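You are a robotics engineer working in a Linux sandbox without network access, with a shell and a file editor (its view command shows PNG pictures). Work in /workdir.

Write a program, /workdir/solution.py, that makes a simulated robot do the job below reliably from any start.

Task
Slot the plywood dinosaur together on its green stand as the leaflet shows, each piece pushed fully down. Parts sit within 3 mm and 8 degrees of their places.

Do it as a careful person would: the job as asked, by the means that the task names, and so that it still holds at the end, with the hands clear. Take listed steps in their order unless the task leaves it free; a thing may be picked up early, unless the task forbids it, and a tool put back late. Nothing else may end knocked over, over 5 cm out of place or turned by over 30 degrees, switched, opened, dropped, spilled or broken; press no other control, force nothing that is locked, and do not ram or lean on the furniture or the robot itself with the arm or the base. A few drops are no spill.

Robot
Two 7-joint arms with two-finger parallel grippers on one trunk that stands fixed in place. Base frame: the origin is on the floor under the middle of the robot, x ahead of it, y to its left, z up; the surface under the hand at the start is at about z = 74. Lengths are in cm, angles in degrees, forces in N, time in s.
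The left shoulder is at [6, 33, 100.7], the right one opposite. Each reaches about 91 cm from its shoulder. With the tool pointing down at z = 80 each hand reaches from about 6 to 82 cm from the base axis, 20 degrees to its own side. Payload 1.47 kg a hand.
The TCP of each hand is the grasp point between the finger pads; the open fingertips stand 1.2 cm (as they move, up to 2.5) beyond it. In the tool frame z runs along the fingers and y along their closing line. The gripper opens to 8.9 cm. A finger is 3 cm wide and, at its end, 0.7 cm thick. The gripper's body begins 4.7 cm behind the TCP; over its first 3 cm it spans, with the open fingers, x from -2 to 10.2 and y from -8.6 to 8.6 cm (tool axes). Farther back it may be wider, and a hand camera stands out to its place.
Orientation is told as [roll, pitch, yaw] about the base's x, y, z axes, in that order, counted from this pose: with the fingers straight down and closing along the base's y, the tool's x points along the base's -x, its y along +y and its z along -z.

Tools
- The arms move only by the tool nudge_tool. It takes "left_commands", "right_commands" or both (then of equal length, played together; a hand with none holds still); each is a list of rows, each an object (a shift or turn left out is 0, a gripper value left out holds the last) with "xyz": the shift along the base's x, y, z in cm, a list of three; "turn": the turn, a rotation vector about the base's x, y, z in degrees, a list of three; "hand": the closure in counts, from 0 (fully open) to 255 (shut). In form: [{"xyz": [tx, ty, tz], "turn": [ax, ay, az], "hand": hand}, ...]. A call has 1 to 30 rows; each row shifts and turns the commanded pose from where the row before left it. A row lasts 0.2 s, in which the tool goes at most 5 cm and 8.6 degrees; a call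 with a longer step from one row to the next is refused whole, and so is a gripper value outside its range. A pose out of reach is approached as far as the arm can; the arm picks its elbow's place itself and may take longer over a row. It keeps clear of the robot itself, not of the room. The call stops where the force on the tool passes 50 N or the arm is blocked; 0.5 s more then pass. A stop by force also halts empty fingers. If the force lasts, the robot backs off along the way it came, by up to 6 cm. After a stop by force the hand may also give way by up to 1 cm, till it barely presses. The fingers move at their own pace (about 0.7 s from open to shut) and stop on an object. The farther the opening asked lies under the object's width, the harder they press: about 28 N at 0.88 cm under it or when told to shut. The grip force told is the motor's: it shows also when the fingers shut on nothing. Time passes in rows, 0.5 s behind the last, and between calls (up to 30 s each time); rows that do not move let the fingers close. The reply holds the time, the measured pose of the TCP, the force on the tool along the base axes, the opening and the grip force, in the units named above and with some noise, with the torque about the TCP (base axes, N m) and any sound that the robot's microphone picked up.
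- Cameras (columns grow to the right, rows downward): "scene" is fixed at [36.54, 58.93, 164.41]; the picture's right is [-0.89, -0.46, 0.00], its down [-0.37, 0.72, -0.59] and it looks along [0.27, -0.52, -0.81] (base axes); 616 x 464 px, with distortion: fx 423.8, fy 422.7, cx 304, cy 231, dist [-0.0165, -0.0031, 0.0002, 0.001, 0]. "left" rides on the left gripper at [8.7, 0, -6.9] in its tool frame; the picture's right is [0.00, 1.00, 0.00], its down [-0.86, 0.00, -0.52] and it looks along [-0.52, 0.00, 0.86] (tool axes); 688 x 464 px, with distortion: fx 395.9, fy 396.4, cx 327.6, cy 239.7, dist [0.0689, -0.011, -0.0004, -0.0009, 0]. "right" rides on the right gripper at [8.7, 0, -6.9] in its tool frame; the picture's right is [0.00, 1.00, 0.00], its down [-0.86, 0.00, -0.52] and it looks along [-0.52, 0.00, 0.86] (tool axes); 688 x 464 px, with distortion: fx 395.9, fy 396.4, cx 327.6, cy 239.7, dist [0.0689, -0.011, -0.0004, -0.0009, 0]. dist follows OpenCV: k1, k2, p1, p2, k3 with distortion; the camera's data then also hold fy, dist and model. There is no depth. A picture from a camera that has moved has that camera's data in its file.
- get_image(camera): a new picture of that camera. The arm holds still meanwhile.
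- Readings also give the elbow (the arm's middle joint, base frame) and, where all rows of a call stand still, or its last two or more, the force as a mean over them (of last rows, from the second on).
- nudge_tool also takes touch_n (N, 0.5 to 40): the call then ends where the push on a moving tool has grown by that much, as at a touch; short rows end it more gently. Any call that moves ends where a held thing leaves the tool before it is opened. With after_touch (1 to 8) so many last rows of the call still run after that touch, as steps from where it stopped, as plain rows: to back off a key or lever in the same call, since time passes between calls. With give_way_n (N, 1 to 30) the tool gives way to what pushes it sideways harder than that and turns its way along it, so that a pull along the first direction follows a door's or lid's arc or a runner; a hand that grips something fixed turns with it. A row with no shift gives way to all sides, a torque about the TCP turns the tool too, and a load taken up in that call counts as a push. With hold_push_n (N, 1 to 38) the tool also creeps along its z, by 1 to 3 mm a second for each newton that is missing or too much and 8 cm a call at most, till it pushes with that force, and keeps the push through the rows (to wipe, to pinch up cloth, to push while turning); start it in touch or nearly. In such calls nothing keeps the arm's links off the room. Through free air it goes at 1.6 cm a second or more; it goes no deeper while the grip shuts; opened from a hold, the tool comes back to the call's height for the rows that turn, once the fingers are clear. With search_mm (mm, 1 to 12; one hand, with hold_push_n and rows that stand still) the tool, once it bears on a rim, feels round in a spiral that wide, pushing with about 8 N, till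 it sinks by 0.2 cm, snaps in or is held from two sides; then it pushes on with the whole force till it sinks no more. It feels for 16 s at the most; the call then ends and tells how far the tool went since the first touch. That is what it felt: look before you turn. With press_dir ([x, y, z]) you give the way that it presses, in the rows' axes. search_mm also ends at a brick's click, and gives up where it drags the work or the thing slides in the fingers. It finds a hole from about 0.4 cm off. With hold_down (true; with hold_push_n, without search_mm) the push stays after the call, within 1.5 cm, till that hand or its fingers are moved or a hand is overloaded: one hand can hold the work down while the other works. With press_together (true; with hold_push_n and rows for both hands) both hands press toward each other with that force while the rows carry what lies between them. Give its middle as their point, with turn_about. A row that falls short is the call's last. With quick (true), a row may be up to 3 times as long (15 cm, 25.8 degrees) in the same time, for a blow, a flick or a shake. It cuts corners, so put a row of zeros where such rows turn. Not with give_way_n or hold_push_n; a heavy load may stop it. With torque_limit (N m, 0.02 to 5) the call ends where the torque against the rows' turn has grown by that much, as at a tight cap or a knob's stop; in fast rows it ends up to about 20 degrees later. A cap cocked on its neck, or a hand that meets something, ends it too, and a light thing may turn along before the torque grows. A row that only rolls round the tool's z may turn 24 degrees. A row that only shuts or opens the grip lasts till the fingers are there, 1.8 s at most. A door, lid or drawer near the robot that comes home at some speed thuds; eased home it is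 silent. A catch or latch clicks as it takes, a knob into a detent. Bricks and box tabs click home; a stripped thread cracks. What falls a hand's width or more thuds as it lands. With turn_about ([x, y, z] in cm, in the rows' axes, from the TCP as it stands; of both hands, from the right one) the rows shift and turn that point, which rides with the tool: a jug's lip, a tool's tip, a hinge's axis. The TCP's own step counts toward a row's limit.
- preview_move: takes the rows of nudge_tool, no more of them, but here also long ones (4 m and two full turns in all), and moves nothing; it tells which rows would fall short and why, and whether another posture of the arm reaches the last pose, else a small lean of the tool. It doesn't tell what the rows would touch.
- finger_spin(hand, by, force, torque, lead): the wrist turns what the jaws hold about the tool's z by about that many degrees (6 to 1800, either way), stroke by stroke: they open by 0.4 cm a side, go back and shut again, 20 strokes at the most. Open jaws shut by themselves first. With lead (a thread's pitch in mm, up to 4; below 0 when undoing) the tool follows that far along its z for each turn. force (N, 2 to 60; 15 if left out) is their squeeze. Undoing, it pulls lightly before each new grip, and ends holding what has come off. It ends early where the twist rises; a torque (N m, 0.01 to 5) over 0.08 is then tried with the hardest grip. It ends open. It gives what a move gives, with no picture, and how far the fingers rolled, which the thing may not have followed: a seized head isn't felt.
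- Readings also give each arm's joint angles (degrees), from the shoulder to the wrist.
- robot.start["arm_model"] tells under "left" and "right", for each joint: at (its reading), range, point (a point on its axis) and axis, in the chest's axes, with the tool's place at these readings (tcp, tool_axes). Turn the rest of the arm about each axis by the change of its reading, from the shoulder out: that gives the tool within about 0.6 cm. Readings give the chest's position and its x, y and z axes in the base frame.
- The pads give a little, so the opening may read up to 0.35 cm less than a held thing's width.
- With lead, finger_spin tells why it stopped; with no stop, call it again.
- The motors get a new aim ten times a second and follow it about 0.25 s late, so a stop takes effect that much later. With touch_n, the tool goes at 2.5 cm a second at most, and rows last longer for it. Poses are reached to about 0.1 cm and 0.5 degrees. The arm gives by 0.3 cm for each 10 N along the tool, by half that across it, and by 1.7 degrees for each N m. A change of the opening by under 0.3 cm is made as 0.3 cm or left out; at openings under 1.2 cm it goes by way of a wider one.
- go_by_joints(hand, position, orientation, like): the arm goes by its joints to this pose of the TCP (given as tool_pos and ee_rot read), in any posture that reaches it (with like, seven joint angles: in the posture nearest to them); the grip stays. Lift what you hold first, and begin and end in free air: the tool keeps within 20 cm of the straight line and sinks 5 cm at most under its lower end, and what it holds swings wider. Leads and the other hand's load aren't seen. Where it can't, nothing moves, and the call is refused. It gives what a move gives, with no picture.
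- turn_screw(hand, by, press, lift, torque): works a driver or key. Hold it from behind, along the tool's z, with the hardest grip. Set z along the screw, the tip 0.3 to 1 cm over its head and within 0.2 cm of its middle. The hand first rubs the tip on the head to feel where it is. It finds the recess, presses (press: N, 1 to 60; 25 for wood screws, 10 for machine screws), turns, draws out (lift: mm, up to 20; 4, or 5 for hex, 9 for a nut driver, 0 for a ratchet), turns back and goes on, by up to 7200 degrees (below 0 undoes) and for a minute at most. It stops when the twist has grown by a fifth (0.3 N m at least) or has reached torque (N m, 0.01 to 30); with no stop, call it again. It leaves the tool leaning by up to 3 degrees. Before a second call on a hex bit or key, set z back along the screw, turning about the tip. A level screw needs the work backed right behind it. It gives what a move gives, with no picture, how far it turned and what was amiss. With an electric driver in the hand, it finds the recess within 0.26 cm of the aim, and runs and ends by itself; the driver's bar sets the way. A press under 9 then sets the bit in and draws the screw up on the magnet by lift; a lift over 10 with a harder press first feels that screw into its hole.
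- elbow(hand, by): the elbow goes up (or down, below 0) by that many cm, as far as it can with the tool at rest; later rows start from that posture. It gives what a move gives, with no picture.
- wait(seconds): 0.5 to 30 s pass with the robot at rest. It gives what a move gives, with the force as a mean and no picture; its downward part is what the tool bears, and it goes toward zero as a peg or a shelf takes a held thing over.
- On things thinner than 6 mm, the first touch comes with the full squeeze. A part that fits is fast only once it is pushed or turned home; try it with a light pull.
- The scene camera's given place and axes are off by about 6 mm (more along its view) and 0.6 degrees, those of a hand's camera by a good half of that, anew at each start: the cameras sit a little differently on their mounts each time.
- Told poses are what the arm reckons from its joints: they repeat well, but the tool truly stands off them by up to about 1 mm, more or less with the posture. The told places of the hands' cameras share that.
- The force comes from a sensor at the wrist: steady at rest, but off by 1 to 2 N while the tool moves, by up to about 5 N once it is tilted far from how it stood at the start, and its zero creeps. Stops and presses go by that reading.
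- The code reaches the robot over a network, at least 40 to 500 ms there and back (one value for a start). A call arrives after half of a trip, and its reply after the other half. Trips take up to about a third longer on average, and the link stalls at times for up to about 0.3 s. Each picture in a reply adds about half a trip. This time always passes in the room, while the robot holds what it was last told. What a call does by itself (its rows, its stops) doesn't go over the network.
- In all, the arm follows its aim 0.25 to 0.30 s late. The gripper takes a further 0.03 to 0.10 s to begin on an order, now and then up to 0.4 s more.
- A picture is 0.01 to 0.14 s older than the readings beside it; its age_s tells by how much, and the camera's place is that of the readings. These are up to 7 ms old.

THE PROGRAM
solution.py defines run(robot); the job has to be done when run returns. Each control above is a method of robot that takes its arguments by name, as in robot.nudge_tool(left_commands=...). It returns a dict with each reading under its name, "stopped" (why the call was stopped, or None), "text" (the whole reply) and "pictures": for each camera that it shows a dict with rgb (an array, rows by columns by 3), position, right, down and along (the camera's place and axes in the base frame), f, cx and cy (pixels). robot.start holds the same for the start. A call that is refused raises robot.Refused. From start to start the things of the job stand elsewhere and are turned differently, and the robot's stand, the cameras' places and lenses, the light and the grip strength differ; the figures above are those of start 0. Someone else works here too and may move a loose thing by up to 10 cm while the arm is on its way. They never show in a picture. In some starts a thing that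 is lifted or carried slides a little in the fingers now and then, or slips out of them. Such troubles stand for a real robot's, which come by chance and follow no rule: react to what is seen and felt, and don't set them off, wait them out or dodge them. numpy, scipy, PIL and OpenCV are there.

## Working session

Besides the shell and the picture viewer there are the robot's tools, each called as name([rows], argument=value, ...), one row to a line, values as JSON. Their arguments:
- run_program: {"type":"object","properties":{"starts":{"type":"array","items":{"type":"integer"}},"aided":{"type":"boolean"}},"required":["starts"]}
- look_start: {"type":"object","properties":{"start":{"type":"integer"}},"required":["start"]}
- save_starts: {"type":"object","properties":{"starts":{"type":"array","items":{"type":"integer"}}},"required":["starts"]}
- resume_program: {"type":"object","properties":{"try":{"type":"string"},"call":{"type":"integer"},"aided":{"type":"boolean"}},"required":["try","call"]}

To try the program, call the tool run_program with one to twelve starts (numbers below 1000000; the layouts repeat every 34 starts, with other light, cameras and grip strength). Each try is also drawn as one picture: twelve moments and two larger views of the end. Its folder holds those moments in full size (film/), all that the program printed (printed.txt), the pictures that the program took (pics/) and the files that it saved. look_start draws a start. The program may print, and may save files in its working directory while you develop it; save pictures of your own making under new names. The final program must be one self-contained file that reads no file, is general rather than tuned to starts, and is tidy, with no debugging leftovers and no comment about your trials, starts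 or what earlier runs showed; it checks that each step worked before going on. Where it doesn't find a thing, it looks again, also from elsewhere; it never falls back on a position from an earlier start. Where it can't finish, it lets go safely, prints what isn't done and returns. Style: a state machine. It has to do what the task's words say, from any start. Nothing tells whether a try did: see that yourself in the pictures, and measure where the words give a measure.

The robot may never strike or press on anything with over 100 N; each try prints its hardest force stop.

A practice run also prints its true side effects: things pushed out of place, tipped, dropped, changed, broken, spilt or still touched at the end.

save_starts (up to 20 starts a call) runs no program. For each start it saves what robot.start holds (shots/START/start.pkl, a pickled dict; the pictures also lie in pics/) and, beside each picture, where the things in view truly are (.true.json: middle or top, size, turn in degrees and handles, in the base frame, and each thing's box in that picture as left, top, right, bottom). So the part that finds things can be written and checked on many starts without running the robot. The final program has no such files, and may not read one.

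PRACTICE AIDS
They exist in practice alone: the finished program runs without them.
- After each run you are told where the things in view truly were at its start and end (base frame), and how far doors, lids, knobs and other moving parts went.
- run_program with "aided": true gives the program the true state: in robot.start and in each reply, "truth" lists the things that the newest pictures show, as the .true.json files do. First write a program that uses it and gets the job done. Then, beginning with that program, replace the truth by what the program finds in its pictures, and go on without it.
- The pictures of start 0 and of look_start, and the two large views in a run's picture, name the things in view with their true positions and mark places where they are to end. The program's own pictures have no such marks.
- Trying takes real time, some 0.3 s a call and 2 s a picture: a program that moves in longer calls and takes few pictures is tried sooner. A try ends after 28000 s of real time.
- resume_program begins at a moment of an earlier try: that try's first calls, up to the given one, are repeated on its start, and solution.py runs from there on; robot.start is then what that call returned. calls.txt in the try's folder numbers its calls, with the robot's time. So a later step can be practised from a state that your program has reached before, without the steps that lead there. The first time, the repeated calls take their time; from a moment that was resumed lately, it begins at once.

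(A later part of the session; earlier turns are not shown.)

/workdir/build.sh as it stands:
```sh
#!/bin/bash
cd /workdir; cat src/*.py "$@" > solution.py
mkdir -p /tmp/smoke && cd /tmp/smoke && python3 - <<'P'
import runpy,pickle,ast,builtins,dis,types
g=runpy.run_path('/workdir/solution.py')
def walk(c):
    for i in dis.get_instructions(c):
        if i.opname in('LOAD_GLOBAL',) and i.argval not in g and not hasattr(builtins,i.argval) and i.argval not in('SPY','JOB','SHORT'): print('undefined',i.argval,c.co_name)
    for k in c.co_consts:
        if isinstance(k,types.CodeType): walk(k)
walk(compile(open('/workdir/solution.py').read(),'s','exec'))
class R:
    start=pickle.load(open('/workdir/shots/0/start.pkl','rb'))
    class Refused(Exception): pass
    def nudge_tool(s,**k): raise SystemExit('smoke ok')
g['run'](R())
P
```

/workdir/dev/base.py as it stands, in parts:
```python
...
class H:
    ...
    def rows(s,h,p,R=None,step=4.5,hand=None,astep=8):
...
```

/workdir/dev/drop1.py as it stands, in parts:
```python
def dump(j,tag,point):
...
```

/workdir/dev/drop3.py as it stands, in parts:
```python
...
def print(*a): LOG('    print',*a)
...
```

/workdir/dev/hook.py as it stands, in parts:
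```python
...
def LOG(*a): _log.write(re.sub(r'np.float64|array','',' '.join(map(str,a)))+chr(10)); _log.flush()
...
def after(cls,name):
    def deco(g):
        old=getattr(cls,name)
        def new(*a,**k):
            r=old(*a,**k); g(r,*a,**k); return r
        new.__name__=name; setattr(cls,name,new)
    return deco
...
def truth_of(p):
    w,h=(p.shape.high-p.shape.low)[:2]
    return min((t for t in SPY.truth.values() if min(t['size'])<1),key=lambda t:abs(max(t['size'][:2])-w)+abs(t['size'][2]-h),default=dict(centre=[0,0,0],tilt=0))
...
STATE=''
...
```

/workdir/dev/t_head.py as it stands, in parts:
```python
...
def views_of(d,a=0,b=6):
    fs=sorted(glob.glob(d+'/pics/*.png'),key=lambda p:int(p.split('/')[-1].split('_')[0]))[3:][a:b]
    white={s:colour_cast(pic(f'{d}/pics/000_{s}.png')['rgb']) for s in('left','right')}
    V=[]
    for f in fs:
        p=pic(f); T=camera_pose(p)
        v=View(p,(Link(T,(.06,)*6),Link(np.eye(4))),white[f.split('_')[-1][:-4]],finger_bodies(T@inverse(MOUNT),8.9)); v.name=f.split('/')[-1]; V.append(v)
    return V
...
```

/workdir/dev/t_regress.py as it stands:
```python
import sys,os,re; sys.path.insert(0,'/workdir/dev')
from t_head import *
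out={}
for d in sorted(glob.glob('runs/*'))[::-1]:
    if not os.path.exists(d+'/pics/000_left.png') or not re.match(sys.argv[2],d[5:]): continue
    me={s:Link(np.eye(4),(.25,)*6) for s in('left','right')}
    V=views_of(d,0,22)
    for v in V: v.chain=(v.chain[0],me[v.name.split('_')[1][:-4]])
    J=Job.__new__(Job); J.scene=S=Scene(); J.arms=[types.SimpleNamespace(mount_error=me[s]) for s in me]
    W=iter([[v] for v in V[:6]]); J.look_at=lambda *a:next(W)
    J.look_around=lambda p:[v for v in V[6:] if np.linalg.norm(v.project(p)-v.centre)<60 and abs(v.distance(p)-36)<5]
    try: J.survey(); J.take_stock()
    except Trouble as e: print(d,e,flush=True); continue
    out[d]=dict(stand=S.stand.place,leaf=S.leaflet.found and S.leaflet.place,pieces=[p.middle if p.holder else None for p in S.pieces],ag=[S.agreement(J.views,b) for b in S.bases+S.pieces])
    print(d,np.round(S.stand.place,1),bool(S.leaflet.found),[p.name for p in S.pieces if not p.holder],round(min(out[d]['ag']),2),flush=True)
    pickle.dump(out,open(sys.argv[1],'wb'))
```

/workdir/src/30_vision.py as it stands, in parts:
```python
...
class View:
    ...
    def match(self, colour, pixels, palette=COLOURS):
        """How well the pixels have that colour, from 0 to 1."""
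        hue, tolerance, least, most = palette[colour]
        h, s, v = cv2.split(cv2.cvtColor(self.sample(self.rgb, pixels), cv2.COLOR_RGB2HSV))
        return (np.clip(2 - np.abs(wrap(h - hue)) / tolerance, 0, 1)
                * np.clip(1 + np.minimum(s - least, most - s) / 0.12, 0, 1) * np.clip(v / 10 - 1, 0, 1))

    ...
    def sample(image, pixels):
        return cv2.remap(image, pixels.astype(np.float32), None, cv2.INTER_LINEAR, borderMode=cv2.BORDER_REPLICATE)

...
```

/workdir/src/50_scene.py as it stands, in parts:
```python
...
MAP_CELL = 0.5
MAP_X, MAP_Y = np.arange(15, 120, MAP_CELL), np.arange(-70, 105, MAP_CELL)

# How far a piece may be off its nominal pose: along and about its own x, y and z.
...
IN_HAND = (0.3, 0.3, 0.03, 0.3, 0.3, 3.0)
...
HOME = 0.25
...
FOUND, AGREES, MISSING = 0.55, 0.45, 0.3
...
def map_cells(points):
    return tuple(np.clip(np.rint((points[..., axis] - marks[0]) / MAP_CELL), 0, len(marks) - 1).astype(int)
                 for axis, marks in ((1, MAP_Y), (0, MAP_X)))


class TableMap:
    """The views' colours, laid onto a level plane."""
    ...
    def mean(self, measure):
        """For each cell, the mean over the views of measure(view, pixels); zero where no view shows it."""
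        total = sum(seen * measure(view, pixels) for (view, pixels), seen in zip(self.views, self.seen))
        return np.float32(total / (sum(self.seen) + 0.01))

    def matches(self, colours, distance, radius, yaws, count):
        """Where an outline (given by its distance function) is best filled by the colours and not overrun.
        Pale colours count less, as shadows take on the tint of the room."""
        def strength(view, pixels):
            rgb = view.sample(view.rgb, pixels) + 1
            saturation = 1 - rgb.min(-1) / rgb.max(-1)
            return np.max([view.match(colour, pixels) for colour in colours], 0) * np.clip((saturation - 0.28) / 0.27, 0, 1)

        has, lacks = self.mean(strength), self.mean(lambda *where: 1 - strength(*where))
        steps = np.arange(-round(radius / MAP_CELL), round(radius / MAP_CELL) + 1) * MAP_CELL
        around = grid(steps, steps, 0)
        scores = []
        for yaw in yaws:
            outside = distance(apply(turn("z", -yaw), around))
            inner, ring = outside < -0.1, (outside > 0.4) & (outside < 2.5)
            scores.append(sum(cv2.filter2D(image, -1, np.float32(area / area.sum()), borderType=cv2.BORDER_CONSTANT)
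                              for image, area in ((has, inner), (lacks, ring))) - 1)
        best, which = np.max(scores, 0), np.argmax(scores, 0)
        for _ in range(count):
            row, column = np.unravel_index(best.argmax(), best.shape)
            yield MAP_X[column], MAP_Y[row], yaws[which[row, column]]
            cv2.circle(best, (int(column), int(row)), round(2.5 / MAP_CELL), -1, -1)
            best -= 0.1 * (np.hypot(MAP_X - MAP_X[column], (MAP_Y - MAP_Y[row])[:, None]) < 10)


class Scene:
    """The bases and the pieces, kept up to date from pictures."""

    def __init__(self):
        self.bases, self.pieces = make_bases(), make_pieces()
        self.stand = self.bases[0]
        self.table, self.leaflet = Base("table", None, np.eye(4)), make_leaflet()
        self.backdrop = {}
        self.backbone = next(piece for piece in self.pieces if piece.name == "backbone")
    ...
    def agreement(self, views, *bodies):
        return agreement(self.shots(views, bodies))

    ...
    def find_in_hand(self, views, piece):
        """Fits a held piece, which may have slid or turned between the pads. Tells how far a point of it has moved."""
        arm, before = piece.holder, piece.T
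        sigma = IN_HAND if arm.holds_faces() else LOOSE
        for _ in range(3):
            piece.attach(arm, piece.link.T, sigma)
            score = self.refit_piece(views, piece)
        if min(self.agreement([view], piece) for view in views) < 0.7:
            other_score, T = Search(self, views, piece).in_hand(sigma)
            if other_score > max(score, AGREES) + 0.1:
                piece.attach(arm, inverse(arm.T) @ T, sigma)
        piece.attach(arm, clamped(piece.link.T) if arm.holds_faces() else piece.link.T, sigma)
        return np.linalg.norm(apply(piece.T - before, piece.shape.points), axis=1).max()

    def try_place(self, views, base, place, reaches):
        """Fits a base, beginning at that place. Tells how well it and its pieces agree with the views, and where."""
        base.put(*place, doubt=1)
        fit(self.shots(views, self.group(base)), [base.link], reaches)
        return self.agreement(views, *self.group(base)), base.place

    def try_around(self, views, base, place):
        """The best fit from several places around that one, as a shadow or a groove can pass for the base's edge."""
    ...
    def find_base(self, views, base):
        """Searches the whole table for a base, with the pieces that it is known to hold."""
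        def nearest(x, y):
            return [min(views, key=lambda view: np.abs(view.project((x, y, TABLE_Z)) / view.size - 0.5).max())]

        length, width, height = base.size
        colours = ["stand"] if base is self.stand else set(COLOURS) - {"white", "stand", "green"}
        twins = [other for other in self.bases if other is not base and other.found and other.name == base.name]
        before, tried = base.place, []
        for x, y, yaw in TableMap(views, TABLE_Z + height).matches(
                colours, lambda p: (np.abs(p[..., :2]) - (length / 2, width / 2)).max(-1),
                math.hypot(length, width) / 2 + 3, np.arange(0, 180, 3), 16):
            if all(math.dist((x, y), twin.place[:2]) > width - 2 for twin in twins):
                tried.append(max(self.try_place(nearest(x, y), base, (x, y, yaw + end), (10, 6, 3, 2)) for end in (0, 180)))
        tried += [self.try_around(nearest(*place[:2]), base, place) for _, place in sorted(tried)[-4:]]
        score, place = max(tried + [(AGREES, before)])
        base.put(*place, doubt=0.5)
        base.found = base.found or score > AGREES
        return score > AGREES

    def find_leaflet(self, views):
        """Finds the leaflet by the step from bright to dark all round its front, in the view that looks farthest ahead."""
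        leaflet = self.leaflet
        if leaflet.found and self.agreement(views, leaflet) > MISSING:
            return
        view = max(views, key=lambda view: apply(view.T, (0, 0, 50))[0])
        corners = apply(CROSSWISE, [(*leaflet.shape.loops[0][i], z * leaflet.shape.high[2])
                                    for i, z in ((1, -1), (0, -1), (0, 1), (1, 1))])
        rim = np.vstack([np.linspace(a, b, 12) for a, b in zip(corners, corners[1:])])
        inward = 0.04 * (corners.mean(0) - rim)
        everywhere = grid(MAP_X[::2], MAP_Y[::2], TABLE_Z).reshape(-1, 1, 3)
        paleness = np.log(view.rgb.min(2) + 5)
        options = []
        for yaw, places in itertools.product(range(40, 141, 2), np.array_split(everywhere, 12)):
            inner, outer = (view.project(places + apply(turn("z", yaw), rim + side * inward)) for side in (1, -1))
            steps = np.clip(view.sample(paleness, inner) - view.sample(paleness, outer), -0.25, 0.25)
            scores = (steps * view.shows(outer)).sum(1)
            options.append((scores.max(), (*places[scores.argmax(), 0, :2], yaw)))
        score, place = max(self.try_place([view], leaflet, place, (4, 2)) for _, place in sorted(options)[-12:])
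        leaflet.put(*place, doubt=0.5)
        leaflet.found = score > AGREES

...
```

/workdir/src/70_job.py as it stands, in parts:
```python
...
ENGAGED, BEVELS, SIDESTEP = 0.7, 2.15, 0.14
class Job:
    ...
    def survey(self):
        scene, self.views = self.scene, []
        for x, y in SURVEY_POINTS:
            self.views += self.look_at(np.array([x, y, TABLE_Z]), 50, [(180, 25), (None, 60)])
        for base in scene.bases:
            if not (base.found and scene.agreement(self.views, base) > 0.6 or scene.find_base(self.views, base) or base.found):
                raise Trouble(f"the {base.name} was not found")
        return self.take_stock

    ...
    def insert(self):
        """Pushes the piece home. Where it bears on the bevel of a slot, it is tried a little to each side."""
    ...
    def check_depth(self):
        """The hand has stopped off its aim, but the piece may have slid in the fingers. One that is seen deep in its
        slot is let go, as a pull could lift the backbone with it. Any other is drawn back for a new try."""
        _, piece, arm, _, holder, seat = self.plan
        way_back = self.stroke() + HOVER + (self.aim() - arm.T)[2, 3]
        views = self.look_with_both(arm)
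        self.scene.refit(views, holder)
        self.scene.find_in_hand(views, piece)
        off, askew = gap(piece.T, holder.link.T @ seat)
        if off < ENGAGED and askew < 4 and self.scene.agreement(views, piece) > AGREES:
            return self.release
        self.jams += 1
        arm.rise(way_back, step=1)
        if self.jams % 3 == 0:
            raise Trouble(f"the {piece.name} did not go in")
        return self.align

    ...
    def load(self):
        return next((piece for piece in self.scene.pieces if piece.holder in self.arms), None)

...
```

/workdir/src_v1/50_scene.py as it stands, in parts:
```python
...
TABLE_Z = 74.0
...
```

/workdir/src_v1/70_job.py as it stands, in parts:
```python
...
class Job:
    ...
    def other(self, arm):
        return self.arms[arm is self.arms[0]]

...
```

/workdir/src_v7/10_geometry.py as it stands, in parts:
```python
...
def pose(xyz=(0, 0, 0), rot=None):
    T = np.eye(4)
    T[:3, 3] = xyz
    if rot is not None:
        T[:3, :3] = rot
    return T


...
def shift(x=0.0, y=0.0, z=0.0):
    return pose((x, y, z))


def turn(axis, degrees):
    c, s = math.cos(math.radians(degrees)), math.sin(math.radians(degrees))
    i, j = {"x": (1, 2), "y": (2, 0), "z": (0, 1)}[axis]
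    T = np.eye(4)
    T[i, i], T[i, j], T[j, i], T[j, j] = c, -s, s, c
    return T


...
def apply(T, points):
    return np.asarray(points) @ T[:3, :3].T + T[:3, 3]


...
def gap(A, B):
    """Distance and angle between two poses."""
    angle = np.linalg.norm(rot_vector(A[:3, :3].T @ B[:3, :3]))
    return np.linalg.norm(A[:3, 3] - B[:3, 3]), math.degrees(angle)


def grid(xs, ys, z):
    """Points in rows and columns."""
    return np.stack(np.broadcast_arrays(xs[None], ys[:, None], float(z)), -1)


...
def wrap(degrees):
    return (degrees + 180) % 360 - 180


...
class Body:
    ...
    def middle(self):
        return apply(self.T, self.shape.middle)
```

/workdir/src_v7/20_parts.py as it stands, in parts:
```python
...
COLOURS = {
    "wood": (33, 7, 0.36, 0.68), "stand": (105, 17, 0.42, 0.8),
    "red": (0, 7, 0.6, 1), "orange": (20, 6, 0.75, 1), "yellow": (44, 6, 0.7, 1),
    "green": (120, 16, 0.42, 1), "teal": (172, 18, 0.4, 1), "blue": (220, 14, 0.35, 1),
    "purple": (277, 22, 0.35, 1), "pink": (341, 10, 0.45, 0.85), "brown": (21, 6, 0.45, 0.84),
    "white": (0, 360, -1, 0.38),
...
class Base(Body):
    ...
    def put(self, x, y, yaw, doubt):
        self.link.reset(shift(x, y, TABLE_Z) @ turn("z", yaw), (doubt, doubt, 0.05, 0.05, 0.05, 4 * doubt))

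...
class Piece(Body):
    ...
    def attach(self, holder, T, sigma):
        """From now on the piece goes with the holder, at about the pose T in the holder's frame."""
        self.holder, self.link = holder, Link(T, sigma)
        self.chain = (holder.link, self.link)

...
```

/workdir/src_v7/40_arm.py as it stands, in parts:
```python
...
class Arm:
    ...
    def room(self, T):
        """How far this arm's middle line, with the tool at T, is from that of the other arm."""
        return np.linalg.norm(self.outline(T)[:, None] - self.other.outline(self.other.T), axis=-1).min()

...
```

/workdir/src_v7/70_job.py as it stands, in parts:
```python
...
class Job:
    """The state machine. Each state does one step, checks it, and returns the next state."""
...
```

```bash
cd /workdir && export OMP_NUM_THREADS=1 OPENBLAS_NUM_THREADS=1; python3 - <<'E'
def sub(f,a,b):
    s=open(f).read(); assert s.count(a)==1,(f,a,s.count(a)); open(f,'w').write(s.replace(a,b))
F='src/50_scene.py'
sub(F,'''MAP_X, MAP_Y = np.arange(15, 120, MAP_CELL), np.arange(-70, 105, MAP_CELL)
''','''MAP_X, MAP_Y, MAP_YAWS = np.arange(15, 120, MAP_CELL), np.arange(-70, 105, MAP_CELL), np.arange(0, 180, 3)
''')
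s=open(F).read()
i,j=s.index('    def matches('),s.index('class Scene:')
s=s[:i]+'''
class Footprints:
    """For each place on the table, how well a base that stood there would be filled by its colours and not overrun."""

    def __init__(self, views, base):
        length, width, height = base.size
        self.colours = ["stand"] if base.name == "stand" else set(COLOURS) - {"white", "stand", "green"}
        table = TableMap(views, TABLE_Z + height)
        has, lacks = table.mean(self._strength), table.mean(lambda *where: 1 - self._strength(*where))
        cells = round((math.hypot(length, width) / 2 + 3) / MAP_CELL)
        steps = np.arange(-cells, cells + 1) * MAP_CELL
        self.scores = np.full((len(MAP_YAWS), *has.shape), -1, np.float32)
        for scores, yaw in zip(self.scores, MAP_YAWS):
            outside = (np.abs(apply(turn("z", -yaw), grid(steps, steps, 0))[..., :2]) - (length / 2, width / 2)).max(-1)
            for image, area in ((has, outside < -0.1), (lacks, (outside > 0.4) & (outside < 2.5))):
                scores += cv2.filter2D(image, -1, np.float32(area / area.sum()), borderType=cv2.BORDER_CONSTANT)

    def _strength(self, view, pixels):
        """Pale colours count less, as shadows take on the tint of the room."""
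        rgb = view.sample(view.rgb, pixels) + 1
        saturation = 1 - rgb.min(-1) / rgb.max(-1)
        return np.max([view.match(colour, pixels) for colour in self.colours], 0) * np.clip((saturation - 0.28) / 0.27, 0, 1)

    def at(self, place):
        return self.scores[np.abs(wrap(2 * (MAP_YAWS - place[2]))).argmin()][map_cells(np.array(place))]

    def best(self, count):
        """Places that score well, spread over the table."""
        best = self.scores.max(0)
        for _ in range(count):
            row, column = np.unravel_index(best.argmax(), best.shape)
            yield MAP_X[column], MAP_Y[row], MAP_YAWS[self.scores[:, row, column].argmax()]
            cv2.circle(best, (int(column), int(row)), round(2.5 / MAP_CELL), -1, -1)
            best -= 0.1 * (np.hypot(MAP_X - MAP_X[column], (MAP_Y - MAP_Y[row])[:, None]) < 10)


'''+s[j:]
i,j=s.index('        length, width, height = base.size\n        colours = ["stand"]'),s.index('    def find_leaflet(')
s=s[:i]+'''        def merit(option):
            return option[0] + footprints.at(option[1])

        footprints = Footprints(views, base)
        twins = [other for other in self.bases if other is not base and other.found and other.name == base.name]
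        before, tried = base.place, []
        for x, y, yaw in footprints.best(16):
            if all(math.dist((x, y), twin.place[:2]) > twin.size[1] - 2 for twin in twins):
                tried.append(max(self.try_place(nearest(x, y), base, (x, y, yaw + end), (10, 6, 3, 2)) for end in (0, 180)))
        tried += [self.try_around(nearest(*place[:2]), base, place) for _, place in sorted(tried, key=merit)[-4:]]
        place = max((option for option in tried if option[0] > AGREES), key=merit, default=(0, None))[1]
        base.put(*place or before, doubt=0.5)
        base.found = base.found or bool(place)

'''+s[j:]
open(F,'w').write(s)
sub('src/70_job.py','''            if not (base.found and scene.agreement(self.views, base) > 0.6 or scene.find_base(self.views, base) or base.found):
                raise''','''            if not base.found or scene.agreement(self.views, base) < 0.6:
                scene.find_base(self.views, base)
            if not base.found:
                raise''')
E
cat > dev/t_bases.py <<'E'
import sys,os,re; sys.path.insert(0,'/workdir/dev')
from t_head import *
T=[]; _t=Scene.try_place
def tp(*a): r=_t(*a); T.append(r); return r
Scene.try_place=tp
_b=Footprints.best
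def bb(s,c):
    global FP; FP=s; return _b(s,c)
Footprints.best=bb
out={}
for d in sorted(glob.glob('runs/*'))[::-1]:
    if not os.path.exists(d+'/pics/000_left.png') or not os.path.exists(d+'/pics/000_right.png') or d[5:8] in('039','040') or not re.match(sys.argv[1],d[5:]): continue
    V=views_of(d); S=Scene(); out[d]=[]
    for b in S.bases:
        T.clear(); S.find_base(V,b); out[d].append((b.place,[(s,FP.at(p),*p) for s,p in T]))
    pickle.dump(out,open('/tmp/bases.pkl','wb'))
E
cat > dev/t_bases2.py <<'E'
import pickle,numpy as np
np.set_printoptions(precision=2,suppress=True)
O=pickle.load(open('/tmp/bases.pkl','rb')); rows=[]
for d,bs in O.items():
    for k,(p,T) in enumerate(bs):
        T=np.array(T); dist=np.linalg.norm(T[:,2:4]-p[:2],axis=1); win=T[dist.argmin()]
        far=dist>4
        if k==2: far&=np.linalg.norm(T[:,2:4]-bs[3][0][:2],axis=1)>4
        o=T[far]; o=o[(o[:,0]+o[:,1]).argmax()]
        rows.append((k,win[:2].sum()-o[:2].sum(),d[5:],win,o))
print(len(O))
for k in range(4):
    for r in sorted((r for r in rows if r[0]==k),key=lambda r:r[1])[:4]: print(k,round(r[1],2),*r[2:])
E
python3 dev/t_bases.py . ; python3 dev/t_bases2.py
```

```text
52
0 0.47 037_start464 [  0.98   0.74  70.31  15.49 -47.97] [  0.75   0.5   67.02  19.12 -48.  ]
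0 0.57 036_start453 [  0.98   0.67  60.09  16.38 -99.2 ] [  0.58   0.5   59.29  11.39 -99.22]
0 0.6 041_start492 [  0.95   0.73  57.16  31.18 -85.64] [ 0.55  0.53 57.61 25.29 94.42]
0 0.6 035_start436 [  0.96   0.75  56.31  26.26 -81.59] [  0.59   0.51  55.63  31.03 -81.56]
1 0.1 038_start458 [ 0.86  0.62 42.15 40.44 93.78] [  0.83   0.56  41.84  45.18 -86.21]
1 0.11 037_start458 [  0.84   0.62  42.16  40.45 -86.21] [  0.8    0.55  41.84  45.21 -86.19]
1 0.12 036_start447 [  0.82   0.74  52.04  12.86 -93.53] [  0.83   0.61  51.37   8.85 -94.22]
1 0.12 038_start459 [  0.72   0.5   38.16  30.37 -97.61] [ 0.61  0.5  38.76 34.82 82.37]
2 0.31 034_start437 [ 0.75  0.72 64.91 65.82 80.51] [  0.55   0.62  66.66  -4.65 101.64]
2 0.33 033_start437 [ 0.77  0.72 64.95 65.89 80.51] [  0.55   0.62  66.65  -4.56 101.68]
2 0.43 041_start471 [ 0.83  0.74 64.96 65.38 80.63] [  0.53   0.61  66.49  -4.59 -78.84]
2 0.44 037_start464 [   0.86    0.63   63.75   46.52 -104.53] [   0.55    0.49   65.67   53.27 -105.35]
3 0.17 034_start437 [  0.62   0.72  65.77  -0.35 -78.6 ] [  0.55   0.62  66.66  -4.65 101.64]
3 0.21 033_start437 [  0.65   0.72  65.89  -0.36 101.4 ] [  0.55   0.62  66.65  -4.56 101.68]
3 0.26 041_start471 [  0.69   0.71  65.87  -0.52 -78.36] [  0.53   0.61  66.49  -4.59 -78.84]
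3 0.32 036_start455 [  0.81   0.42  56.54  64.27 -87.58] [ 0.55  0.35 56.86 57.27 92.35]
```

```bash
cd /workdir && export OMP_NUM_THREADS=1 OPENBLAS_NUM_THREADS=1; python3 dev/t_regress.py /tmp/reg8.pkl '036|037|041' > /tmp/reg8.txt 2>&1; grep -v "True \[\]" /tmp/reg8.txt; python3 - <<'E'
import pickle,numpy as np
a,b=(pickle.load(open(f'/tmp/reg{k}.pkl','rb')) for k in(7,8))
D=[];A=[]
for d in a:
    if '470' in d: continue
    D.append((np.abs(np.subtract(a[d]['stand'],b[d]['stand'])).max(),np.abs(np.subtract(a[d]['pieces'],b[d]['pieces'])).max(),np.abs(np.subtract(a[d]['leaf'] or b[d]['leaf'],b[d]['leaf'] or (0,0,0))).max()))
    A.append(np.subtract(b[d]['ag'],a[d]['ag']))
    if max(D[-1])>.1 or np.min(np.delete(A[-1],[2,3]))<-.03: print(d,np.round(D[-1],2),np.round(A[-1],2),np.round(a[d]['leaf'],1),np.round(b[d]['leaf'],1))
print(len(D),np.max(D,0).round(3),np.mean(A).round(4))
E
```

```text
Still running in the background as job /tmp/bash_jobs.1000/84707bd72fc6 (pid 6281).
```

```bash
cat /tmp/bash_jobs.1000/84707bd72fc6/stdout /tmp/bash_jobs.1000/84707bd72fc6/stderr
```

```text
runs/041_start470 [ 55.9  25.9 -81.2] True ['hind legs', 'green rib', 'yellow rib', 'pink rib', 'blue rib', 'frill'] 0.0
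runs/041_start471 [0.02 0.02 3.98] [-0.   -0.   -0.   -0.01 -0.   -0.   -0.    0.    0.    0.    0.    0.
 -0.01 -0.01 -0.01  0.    0.  ] [94.2 25.2 99.5] [94.  25.8 95.6]
runs/037_start468 [0.01 0.02 2.04] [-0.   -0.   -0.01 -0.   -0.    0.   -0.    0.    0.   -0.   -0.    0.01
  0.    0.   -0.01  0.   -0.01] [94.  26.  90.6] [93.4 26.4 88.6]
runs/037_start464 [0.02 0.02 2.15] [-0.    0.   -0.   -0.   -0.   -0.   -0.   -0.    0.    0.   -0.   -0.
  0.   -0.01 -0.01 -0.   -0.  ] [100.1  17.   91.3] [99.3 17.5 89.2]
runs/036_start455 [0.01 0.02 1.96] [-0.   -0.   -0.01  0.01 -0.01  0.   -0.    0.    0.   -0.   -0.    0.
  0.    0.   -0.01 -0.   -0.01] [85.1 22.  85. ] [84.8 21.1 86.9]
runs/036_start453 [0.   0.01 3.27] [-0.   -0.   -0.   -0.   -0.01  0.   -0.   -0.01  0.    0.    0.   -0.
  0.01  0.    0.    0.01  0.  ] [84.8 23.9 94.2] [84.9 24.7 90.9]
35 [0.02  0.039 3.981] -0.0015
```

```bash
cd /workdir && cat > dev/slide2.py <<'E'
import random
RND=random.Random(); DONE=set()
_ins2=Job.insert
def insert(j):
    p=j.plan.piece
    if p not in DONE and j.plan.holder is j.scene.stand:
        DONE.add(p)
        if RND.random()<.6: a=RND.uniform(-1,1); dx=RND.uniform(-.05,.05); dz=-RND.uniform(.3,1.1)
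        else: a=RND.choice((-1,1))*RND.uniform(3,7); dx=RND.uniform(-.3,.3); dz=RND.uniform(-.6,.2)
        down=p.holder.T[:3,:3].T@(0,0,-dz)
        p.attach(p.holder,pose(down)@shift(dx,0,2)@turn('y',a)@shift(z=-2)@p.link.T,IN_HAND); LOG('    SLIDE',p.name,round(a,1),round(dx,2),round(dz,2))
    return _ins2(j)
insert.__name__='insert'
Job.insert=insert
E
cat >> dev/hook.py <<'E'
@after(Scene,'find_in_hand')
def _(r,sc,views,p):
    if STATE=='check_depth': q=JOB.plan; LOG('    NOTE depth',p.name,np.array(gap(p.T,q.holder.link.T@q.seat)),'agree',round(sc.agreement(views,p),2),'err',round(math.dist(p.middle,truth_of(p)['centre']),2))
E
./build.sh dev/hook.py dev/slide2.py
```

```text
smoke ok
```

run_program(starts=[474,431,426,470], aided=true)

```text
start 474: the program ran to its end; ended at 938 s after 627 calls; force stops 0; side effects: none; picture: runs/043_start474/film.png
truly, at the start (base frame, cm): dinosaur stand middle [70.7, 19.6, 75.3], turned -104.0 degrees; dinosaur backbone middle [47.7, 17.1, 78.8], turned -100.0 degrees; front legs piece middle [69.7, 50.6, 82.1], turned -111.0 degrees; hind legs piece middle [72.5, -11.8, 82.2], turned -76.0 degrees; dinosaur rib middle [67.2, 44.1, 79.6], turned -111.0 degrees; dinosaur rib middle [70.9, 53.9, 80.3], turned -111.0 degrees; dinosaur rib middle [74.3, -18.6, 80.7], turned -76.0 degrees; dinosaur rib middle [70.8, -5.0, 80.5], turned -76.0 degrees; dinosaur rib middle [68.4, 47.4, 80.0], turned -111.0 degrees; dinosaur rib middle [75.1, -22.0, 79.1], turned -76.0 degrees; dinosaur rib middle [73.4, 60.5, 78.6], turned -111.0 degrees; dinosaur rib middle [71.7, -8.4, 78.1], turned -76.0 degrees; neck frill middle [73.4, -15.2, 79.0], turned -76.0 degrees; horns piece middle [72.1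, 57.2, 78.8], turned -111.0 degrees; grooved batten middle [47.7, 17.0, 75.1], turned -100.0 degrees; slotted parts block middle [73.0, -13.5, 75.1], turned -76.0 degrees
truly, at the end (base frame, cm): dinosaur stand middle [70.8, 19.6, 75.3], turned -104.0 degrees; dinosaur backbone middle [70.8, 19.8, 87.2], turned -104.0 degrees; front legs piece middle [72.4, 26.0, 82.1], turned -104.0 degrees; hind legs piece middle [69.0, 12.5, 82.2], turned -104.0 degrees; dinosaur rib middle [73.1, 28.8, 86.9], turned -104.0 degrees; dinosaur rib middle [71.7, 23.3, 87.7], turned -104.0 degrees; dinosaur rib middle [71.0, 20.6, 87.8], turned 76.0 degrees; dinosaur rib middle [70.3, 17.9, 87.8], turned -104.0 degrees; dinosaur rib middle [69.7, 15.2, 88.1], turned -104.0 degrees; dinosaur rib middle [68.3, 9.8, 87.1], turned 76.0 degrees; dinosaur rib middle [67.6, 7.0, 86.1], turned -104.0 degrees; dinosaur rib middle [66.9, 4.3, 85.2], turned -104.0 degrees; neck frill middle [73.8, 31.5, 88.6], turned 76.0 degrees; horns piece middle [74.5, 34.2, 88.0], turned -104.0 degrees; slotted parts block middle [70.3, 52.3, 75.1], turned -111.0 degrees
All pieces are mounted.

start 431: the program ran to its end; ended at 899 s after 609 calls; force stops 0; side effects: none; picture: runs/043_start431/film.png
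truly, at the start (base frame, cm): dinosaur stand middle [57.5, 20.9, 75.3], turned -91.0 degrees; dinosaur backbone middle [40.1, 25.4, 78.8], turned -89.0 degrees; front legs piece middle [54.8, 52.3, 82.1], turned -96.0 degrees; hind legs piece middle [62.6, -9.6, 82.2], turned -76.0 degrees; dinosaur rib middle [54.1, 45.4, 79.6], turned -96.0 degrees; dinosaur rib middle [55.2, 55.8, 80.3], turned -96.0 degrees; dinosaur rib middle [64.3, -16.4, 80.7], turned -76.0 degrees; dinosaur rib middle [60.9, -2.8, 80.5], turned -76.0 degrees; dinosaur rib middle [54.4, 48.8, 80.0], turned -96.0 degrees; dinosaur rib middle [65.2, -19.8, 79.1], turned -76.0 degrees; dinosaur rib middle [55.9, 62.8, 78.6], turned -96.0 degrees; dinosaur rib middle [61.7, -6.2, 78.1], turned -76.0 degrees; neck frill middle [63.5, -13.0, 79.0], turned -76.0 degrees; horns piece middle [55.5, 59.3, 78.8], turned -96.0 degrees; grooved batten middle [40.1, 25.3, 75.1], turned -89.0 degrees; slotted parts block middle [63.0, -11.3, 75.1], turned -76.0 degrees
truly, at the end (base frame, cm): dinosaur stand middle [57.5, 20.9, 75.3], turned -91.0 degrees; dinosaur backbone middle [57.5, 21.1, 87.2], turned -91.0 degrees; front legs piece middle [57.6, 27.5, 82.1], turned -91.0 degrees; hind legs piece middle [57.4, 13.5, 82.2], turned -91.0 degrees; dinosaur rib middle [57.6, 30.3, 86.9], turned -91.0 degrees; dinosaur rib middle [57.5, 24.7, 87.7], turned -91.0 degrees; dinosaur rib middle [57.5, 21.9, 87.8], turned -91.0 degrees; dinosaur rib middle [57.4, 19.1, 87.8], turned -91.0 degrees; dinosaur rib middle [57.4, 16.3, 88.1], turned -91.0 degrees; dinosaur rib middle [57.3, 10.7, 87.1], turned -91.0 degrees; dinosaur rib middle [57.3, 7.9, 86.1], turned -91.0 degrees; dinosaur rib middle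 [57.2, 5.1, 85.2], turned -91.0 degrees; neck frill middle [57.6, 33.1, 88.6], turned -91.0 degrees; horns piece middle [57.7, 35.9, 88.0], turned -91.0 degrees; slotted parts block middle [55.0, 54.0, 75.1], turned -96.0 degrees
All pieces are mounted.

start 426: the program ran to its end; ended at 1272 s after 701 calls; force stops 0; side effects: none; picture: runs/043_start426/film.png
truly, at the start (base frame, cm): dinosaur stand middle [58.3, 21.8, 75.3], turned -88.0 degrees; dinosaur backbone middle [45.7, 18.3, 78.8], turned -92.0 degrees; front legs piece middle [63.4, 52.0, 82.1], turned -102.0 degrees; hind legs piece middle [60.8, -13.4, 82.2], turned -63.0 degrees; dinosaur rib middle [62.0, 45.2, 79.6], turned -102.0 degrees; dinosaur rib middle [64.1, 55.5, 80.3], turned -102.0 degrees; dinosaur rib middle [64.0, -19.6, 80.7], turned -63.0 degrees; dinosaur rib middle [57.6, -7.2, 80.5], turned -63.0 degrees; dinosaur rib middle [62.7, 48.6, 80.0], turned -102.0 degrees; dinosaur rib middle [65.6, -22.7, 79.1], turned -63.0 degrees; dinosaur rib middle [65.6, 62.3, 78.6], turned -102.0 degrees; dinosaur rib middle [59.2, -10.3, 78.1], turned -63.0 degrees; neck frill middle [62.4, -16.5, 79.0], turned -63.0 degrees; horns piece middle [64.8, 58.9, 78.8], turned -102.0 degrees; grooved batten middle [45.7, 18.1, 75.1], turned -92.0 degrees; slotted parts block middle [61.6, -14.9, 75.1], turned -63.0 degrees
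truly, at the end (base frame, cm): dinosaur stand middle [58.3, 21.8, 75.3], turned -88.0 degrees; dinosaur backbone middle [58.3, 22.0, 87.2], turned -88.0 degrees; front legs piece middle [58.2, 28.4, 82.1], turned -88.0 degrees; hind legs piece middle [58.5, 14.4, 82.2], turned -88.0 degrees; dinosaur rib middle [58.1, 31.2, 86.9], turned -89.0 degrees; dinosaur rib middle [58.2, 25.6, 87.7], turned -87.0 degrees; dinosaur rib middle [58.3, 22.8, 87.8], turned 93.0 degrees; dinosaur rib middle [58.4, 20.0, 87.8], turned -87.0 degrees; dinosaur rib middle [58.5, 17.2, 88.1], turned -88.0 degrees; dinosaur rib middle [58.6, 11.6, 87.1], turned -88.0 degrees; dinosaur rib middle [58.7, 8.8, 86.1], turned -88.0 degrees; dinosaur rib middle [58.8, 6.0, 85.2], turned -88.0 degrees; neck frill middle [58.0, 34.0, 88.6], turned -88.0 degrees; horns piece middle [57.9, 36.8, 88.0], turned -88.0 degrees; slotted parts block middle [63.8, 53.8, 75.1], turned -102.0 degrees
All pieces are mounted.

start 470: the program ran to its end; ended at 769 s after 521 calls; force stops 0; side effects: none; picture: runs/043_start470/film.png
truly, at the start (base frame, cm): dinosaur stand middle [55.8, 26.0, 75.3], turned -81.0 degrees; dinosaur backbone middle [37.3, 36.2, 78.8], turned -89.0 degrees; front legs piece middle [53.2, 56.3, 82.1], turned -119.0 degrees; hind legs piece middle [54.2, -4.0, 82.2], turned -84.0 degrees; dinosaur rib middle [49.8, 50.2, 79.6], turned -119.0 degrees; dinosaur rib middle [54.9, 59.4, 80.3], turned -119.0 degrees; dinosaur rib middle [54.9, -11.0, 80.7], turned -84.0 degrees; dinosaur rib middle [53.4, 2.9, 80.5], turned -84.0 degrees; dinosaur rib middle [51.5, 53.3, 80.0], turned -119.0 degrees; dinosaur rib middle [55.3, -14.5, 79.1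], turned -84.0 degrees; dinosaur rib middle [58.2, 65.5, 78.6], turned -119.0 degrees; dinosaur rib middle [53.8, -0.5, 78.1], turned -84.0 degrees; neck frill middle [54.5, -7.5, 79.0], turned -84.0 degrees; horns piece middle [56.5, 62.5, 78.8], turned -119.0 degrees; slotted parts block middle [54.4, -5.8, 75.1], turned -84.0 degrees; grooved batten middle [37.3, 36.1, 75.1], turned -89.0 degrees
truly, at the end (base frame, cm): dinosaur stand middle [55.8, 26.0, 75.3], turned -81.0 degrees; dinosaur backbone middle [55.8, 26.1, 87.2], turned -81.0 degrees; front legs piece middle [54.9, 32.5, 82.1], turned -81.0 degrees; hind legs piece middle [57.0, 18.6, 82.2], turned -81.0 degrees; dinosaur rib middle [54.4, 35.3, 86.9], turned -81.0 degrees; dinosaur rib middle [55.3, 29.7, 87.7], turned -81.0 degrees; dinosaur rib middle [55.7, 26.9, 87.8], turned -81.0 degrees; dinosaur rib middle [56.1, 24.2, 87.8], turned -81.0 degrees; dinosaur rib middle [56.5, 21.4, 88.1], turned -81.0 degrees; dinosaur rib middle [57.4, 15.9, 87.1], turned -81.0 degrees; dinosaur rib middle [57.8, 13.1, 86.1], turned -81.0 degrees; dinosaur rib middle [58.2, 10.3, 85.2], turned -81.0 degrees; neck frill middle [54.0, 38.0, 88.6], turned -81.0 degrees; horns piece middle [53.6, 40.8, 88.0], turned -81.0 degrees; slotted parts block middle [54.0, 57.9, 75.1], turned -119.0 degrees; grooved batten middle [37.2, 36.1, 75.1], turned -89.0 degrees
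All pieces are mounted.
```

```bash
cd /workdir && ./build.sh; for d in runs/043_*; do echo == $d; grep -E "SLIDE|NOTE depth|TROUBLE|MOVED|TILTED|missing|cpu" $d/log.txt | sed 's/ \+/ /g; s/NOTE depth [a-z ]*/  -> /' | tr '\n' ' ' | sed 's/ SLIDE/\n/g' | cut -c1-260 | grep -E -- "->|TROU|cpu"; echo; done
```

```text
== runs/043_start426
 cpu 18.8 
 front legs 0.9 -0.0 -0.38    -> [0.19 0.15] agree 0.83 err 0.2 
 backbone 3.3 -0.11 -0.0    -> [2.31 3.64] agree 0.85 err 0.1 
 orange rib -0.4 -0.01 -0.68    -> [0.31 2.02] agree 0.96 err 0.15 
 red rib -0.9 0.0 -1.1    -> [1.37 0.73] agree 0.9 err 0.11 
 teal rib 3.8 0.27 -0.47    -> [1.74 2.4 ] agree 0.92 err 0.11 
 green rib 0.5 -0.0 -0.47    -> [0.48 4.9 ] agree 0.76 err 0.14 
 yellow rib 0.2 0.01 -0.88    -> [0.5 4.55] agree 0.85 err 0.15 
 pink rib 1.0 -0.03 -0.77    -> [0.4 0.4] agree 0.91 err 0.1 
 purple rib -0.8 -0.02 -0.96    -> [0.27 0.59] agree 0.55 err 0.27 
 blue rib 5.4 -0.22 -0.27    -> [0.72 5.26] agree 0.88 err 0.05 
 horns -6.4 -0.16 -0.02    -> [1.82 6.46] agree 0.84 err 0.2 
 frill -6.3 0.23 0.18    -> [1.99 6.78] agree 0.78 err 0.04 

== runs/043_start431
 cpu 18.6 
 front legs 4.3 -0.1 -0.35    -> [2.68 7.3 ] agree 0.95 err 0.06 
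 hind legs -0.3 -0.03 -0.75    -> [0.09 0.11] agree 0.91 err 0.13 
 backbone 0.7 0.02 -1.03    -> [0.13 0.23] agree 0.95 err 0.16 
 orange rib 0.3 -0.05 -0.3    -> [0.09 1.18] agree 0.95 err 0.07 
 teal rib -5.7 -0.16 -0.51    -> [1.51 1.11] agree 0.93 err 0.09 
 yellow rib 0.8 -0.02 -0.58    -> [0.15 2.61] agree 0.93 err 0.17 
 pink rib 0.6 -0.03 -1.05    -> [0.43 0.67] agree 0.9 err 0.13 
 purple rib 5.6 -0.19 -0.3    -> [0.56 4.94] agree 0.87 err 0.07 
 blue rib -0.1 0.03 -0.99    -> [0.23 0.77] agree 0.87 err 0.12 
 horns 5.5 -0.21 0.09    -> [1.36 4.69] agree 0.74 err 0.17 
 frill 0.4 -0.04 -0.6    -> [0.25 0.63] agree 0.88 err 0.1 

== runs/043_start470
 cpu 18.3 
 front legs 0.1 0.01 -0.94    -> [0.06 0.22] agree 0.97 err 0.08 
 hind legs 0.2 0.01 -0.71    -> [0.1 0.19] agree 0.97 err 0.11 
 backbone -0.2 -0.0 -0.95    -> [0.04 0.5 ] agree 0.95 err 0.12 
 orange rib 0.2 0.02 -0.56    -> [0.03 1. ] agree 0.96 err 0.08 
 red rib 0.6 -0.01 -0.48    -> [0.26 0.62] agree 0.9 err 0.1 
 teal rib 7.0 -0.07 -0.09    -> [1.69 3.41] agree 0.9 err 0.09 
 green rib -0.7 0.04 -0.52    -> [0.41 6. ] agree 0.84 err 0.21 
 yellow rib 4.8 -0.08 -0.6    -> [0.14 1.22] agree 0.94 err 0.18 
 blue rib -0.3 0.02 -0.57    -> [0.16 1.11] agree 0.89 err 0.13 
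 frill -0.0 -0.02 -0.4    -> [0.16 0.32] agree 0.93 err 0.04 

== runs/043_start474
 cpu 20.8 
 front legs -0.9 0.03 -0.87    -> [0.1 0.4] agree 0.96 err 0.12 
 hind legs 0.5 0.04 -0.68    -> [0.12 0.63] agree 0.73 err 0.16 
 backbone -0.1 -0.04 -0.77    -> [0.12 0.36] agree 0.93 err 0.22 
 orange rib -0.5 -0.01 -0.65    -> [0.11 0.77] agree 0.95 err 0.16 
 red rib 0.6 -0.04 -0.91    -> [0.34 3.54] agree 0.85 err 0.19 
 teal rib -0.6 0.02 -0.42    -> [0.28 1.75] agree 0.9 err 0.1 
 green rib 0.5 -0.01 -1.08    -> [0.06 0.46] agree 0.85 err 0.18 
 yellow rib -0.1 -0.01 -0.64    -> [0.05 0.39] agree 0.93 err 0.11 
 pink rib -5.5 0.03 -0.43    -> [2.42 2.71] agree 0.85 err 0.25 
 purple rib 0.5 0.05 -0.83    -> [0.12 0.57] agree 0.77 err 0.14 
 horns 6.9 0.12 -0.05    -> [1.69 3.58] agree 0.82 err 0.16 
 frill -0.3 -0.01 -0.45    -> [0.08 0.29] agree 0.85 err 0.12 
smoke ok
```

```bash
cd /workdir && python3 - <<'E'
def sub(f,a,b):
    s=open(f).read(); assert s.count(a)==1,(f,a,s.count(a)); open(f,'w').write(s.replace(a,b))
sub('src/10_geometry.py','''        return apply(self.T, self.shape.middle)
''','''        return apply(self.T, self.shape.middle)

    def offset(self, T):
        """How far a point of the body is, at the most, from where it would be in the pose T."""
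        return np.linalg.norm(apply(self.T - T, self.shape.points), axis=1).max()
''')
sub('src/50_scene.py','''        return np.linalg.norm(apply(piece.T - before, piece.shape.points), axis=1).max()
''','''        return piece.offset(before)
''')
sub('src/70_job.py','''        off, askew = gap(piece.T, holder.link.T @ seat)
        if off < ENGAGED and askew < 4 and self''','''        if piece.offset(holder.link.T @ seat) < HOME + ENGAGED and self''')
sub('dev/hook.py',"np.array(gap(p.T,q.holder.link.T@q.seat)),","np.array([p.offset(q.holder.link.T@q.seat),gap(p.T,q.holder.link.T@q.seat)[1]]),")
E
./build.sh dev/hook.py dev/slide2.py
```

```text
smoke ok
```

run_program(starts=[426,456,466], aided=true)

```text
start 426: the program ran to its end; ended at 1242 s after 705 calls; force stops 0; side effects: none; picture: runs/044_start426/film.png
truly, at the start (base frame, cm): dinosaur stand middle [58.3, 21.8, 75.3], turned -88.0 degrees; dinosaur backbone middle [45.7, 18.3, 78.8], turned -92.0 degrees; front legs piece middle [63.4, 52.0, 82.1], turned -102.0 degrees; hind legs piece middle [60.8, -13.4, 82.2], turned -63.0 degrees; dinosaur rib middle [62.0, 45.2, 79.6], turned -102.0 degrees; dinosaur rib middle [64.1, 55.5, 80.3], turned -102.0 degrees; dinosaur rib middle [64.0, -19.6, 80.7], turned -63.0 degrees; dinosaur rib middle [57.6, -7.2, 80.5], turned -63.0 degrees; dinosaur rib middle [62.7, 48.6, 80.0], turned -102.0 degrees; dinosaur rib middle [65.6, -22.7, 79.1], turned -63.0 degrees; dinosaur rib middle [65.6, 62.3, 78.6], turned -102.0 degrees; dinosaur rib middle [59.2, -10.3, 78.1], turned -63.0 degrees; neck frill middle [62.4, -16.5, 79.0], turned -63.0 degrees; horns piece middle [64.8, 58.9, 78.8], turned -102.0 degrees; grooved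 batten middle [45.7, 18.1, 75.1], turned -92.0 degrees; slotted parts block middle [61.6, -14.9, 75.1], turned -63.0 degrees
truly, at the end (base frame, cm): dinosaur stand middle [58.3, 21.8, 75.3], turned -88.0 degrees; dinosaur backbone middle [58.4, 22.0, 87.2], turned -88.0 degrees; front legs piece middle [58.2, 28.4, 82.1], turned -88.0 degrees; hind legs piece middle [58.6, 14.4, 82.2], turned -88.0 degrees; dinosaur rib middle [58.1, 31.2, 86.9], turned -88.0 degrees; dinosaur rib middle [58.2, 25.6, 87.7], turned -88.0 degrees; dinosaur rib middle [58.3, 22.8, 87.8], turned 92.0 degrees; dinosaur rib middle [58.4, 20.0, 87.8], turned -88.0 degrees; dinosaur rib middle [58.5, 17.2, 88.1], turned -88.0 degrees; dinosaur rib middle [58.6, 11.6, 87.1], turned -88.0 degrees; dinosaur rib middle [58.8, 8.8, 86.1], turned -88.0 degrees; dinosaur rib middle [58.8, 6.0, 85.2], turned -88.0 degrees; neck frill middle [58.0, 34.0, 88.6], turned -88.0 degrees; horns piece middle [57.9, 36.8, 88.0], turned -88.0 degrees; slotted parts block middle [63.8, 53.8, 75.1], turned -102.0 degrees
All pieces are mounted.

start 456: the program ran to its end; ended at 1113 s after 657 calls; force stops 0; side effects: none; picture: runs/044_start456/film.png
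truly, at the start (base frame, cm): dinosaur stand middle [68.5, 15.6, 75.3], turned -89.0 degrees; dinosaur backbone middle [50.4, 14.1, 78.8], turned -73.0 degrees; front legs piece middle [70.8, 47.7, 82.1], turned -88.0 degrees; hind legs piece middle [74.6, -17.7, 82.2], turned -81.0 degrees; dinosaur rib middle [71.1, 40.7, 79.6], turned -88.0 degrees; dinosaur rib middle [70.7, 51.2, 80.3], turned -88.0 degrees; dinosaur rib middle [75.7, -24.6, 80.7], turned -81.0 degrees; dinosaur rib middle [73.5, -10.8, 80.5], turned -81.0 degrees; dinosaur rib middle [70.9, 44.2, 80.0], turned -88.0 degrees; dinosaur rib middle [76.2, -28.1, 79.1], turned -81.0 degrees; dinosaur rib middle [70.4, 58.2, 78.6], turned -88.0 degrees; dinosaur rib middle [74.1, -14.3, 78.1], turned -81.0 degrees; neck frill middle [75.1, -21.2, 79.0], turned -81.0 degrees; horns piece middle [70.5, 54.7, 78.8], turned -88.0 degrees; slotted parts block middle [70.7, 49.4, 75.1], turned -88.0 degrees
truly, at the end (base frame, cm): dinosaur stand middle [68.5, 15.6, 75.3], turned -89.0 degrees; dinosaur backbone middle [68.5, 15.7, 87.2], turned -89.0 degrees; front legs piece middle [68.4, 22.1, 82.1], turned -89.0 degrees; hind legs piece middle [68.7, 8.2, 82.2], turned -89.0 degrees; dinosaur rib middle [68.4, 25.0, 86.9], turned -89.0 degrees; dinosaur rib middle [68.5, 19.4, 87.7], turned -89.0 degrees; dinosaur rib middle [68.5, 16.6, 87.8], turned 91.0 degrees; dinosaur rib middle [68.6, 13.8, 87.8], turned 91.0 degrees; dinosaur rib middle [68.6, 11.0, 88.1], turned -89.0 degrees; dinosaur rib middle [68.7, 5.4, 87.1], turned -89.0 degrees; dinosaur rib middle [68.8, 2.6, 86.1], turned -89.0 degrees; dinosaur rib middle [68.9, -0.3, 85.2], turned -89.0 degrees; neck frill middle [68.3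, 27.8, 88.6], turned 92.0 degrees; horns piece middle [68.3, 30.5, 88.0], turned -89.0 degrees; slotted parts block middle [70.7, 49.5, 75.1], turned -88.0 degrees
All pieces are mounted.

start 466: the program ran to its end; ended at 866 s after 591 calls; force stops 0; side effects: none; picture: runs/044_start466/film.png
truly, at the start (base frame, cm): dinosaur stand middle [67.6, 9.4, 75.3], turned 120.0 degrees; dinosaur backbone middle [45.9, 8.5, 78.8], turned -89.0 degrees; front legs piece middle [58.7, 42.4, 82.1], turned -94.0 degrees; hind legs piece middle [61.7, -21.1, 82.2], turned -98.0 degrees; dinosaur rib middle [58.2, 35.4, 79.6], turned -94.0 degrees; dinosaur rib middle [59.0, 45.8, 80.3], turned -94.0 degrees; dinosaur rib middle [60.7, -28.0, 80.7], turned -98.0 degrees; dinosaur rib middle [62.7, -14.2, 80.5], turned -98.0 degrees; dinosaur rib middle [58.4, 38.9, 80.0], turned -94.0 degrees; dinosaur rib middle [60.2, -31.5, 79.1], turned -98.0 degrees; dinosaur rib middle [59.5, 52.8, 78.6], turned -94.0 degrees; dinosaur rib middle [62.2, -17.6, 78.1], turned -98.0 degrees; neck frill middle [61.2, -24.5, 79.0], turned -98.0 degrees; horns piece middle [59.1, 49.3, 78.8], turned -94.0 degrees; grooved batten middle [45.9, 8.4, 75.1], turned -89.0 degrees; slotted parts block middle [61.4, -22.8, 75.1], turned -98.0 degrees
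truly, at the end (base frame, cm): dinosaur stand middle [67.6, 9.4, 75.3], turned 120.0 degrees; dinosaur backbone middle [67.7, 9.3, 87.2], turned 120.0 degrees; front legs piece middle [71.0, 3.7, 82.1], turned -60.0 degrees; hind legs piece middle [63.9, 15.8, 82.2], turned -60.0 degrees; dinosaur rib middle [72.4, 1.3, 86.9], turned -60.0 degrees; dinosaur rib middle [69.6, 6.1, 87.7], turned -61.0 degrees; dinosaur rib middle [68.2, 8.5, 87.8], turned -60.0 degrees; dinosaur rib middle [66.7, 10.9, 87.8], turned -60.0 degrees; dinosaur rib middle [65.3, 13.3, 88.1], turned -60.0 degrees; dinosaur rib middle [62.5, 18.2, 87.1], turned -60.0 degrees; dinosaur rib middle [61.1, 20.6, 86.1], turned -60.0 degrees; dinosaur rib middle [59.6, 23.0, 85.2], turned -60.0 degrees; neck frill middle [73.8, -1.2, 88.6], turned -59.0 degrees; horns piece middle [75.3, -3.6, 88.0], turned 120.0 degrees; slotted parts block middle [58.8, 44.1, 75.1], turned -94.0 degrees
All pieces are mounted.
```

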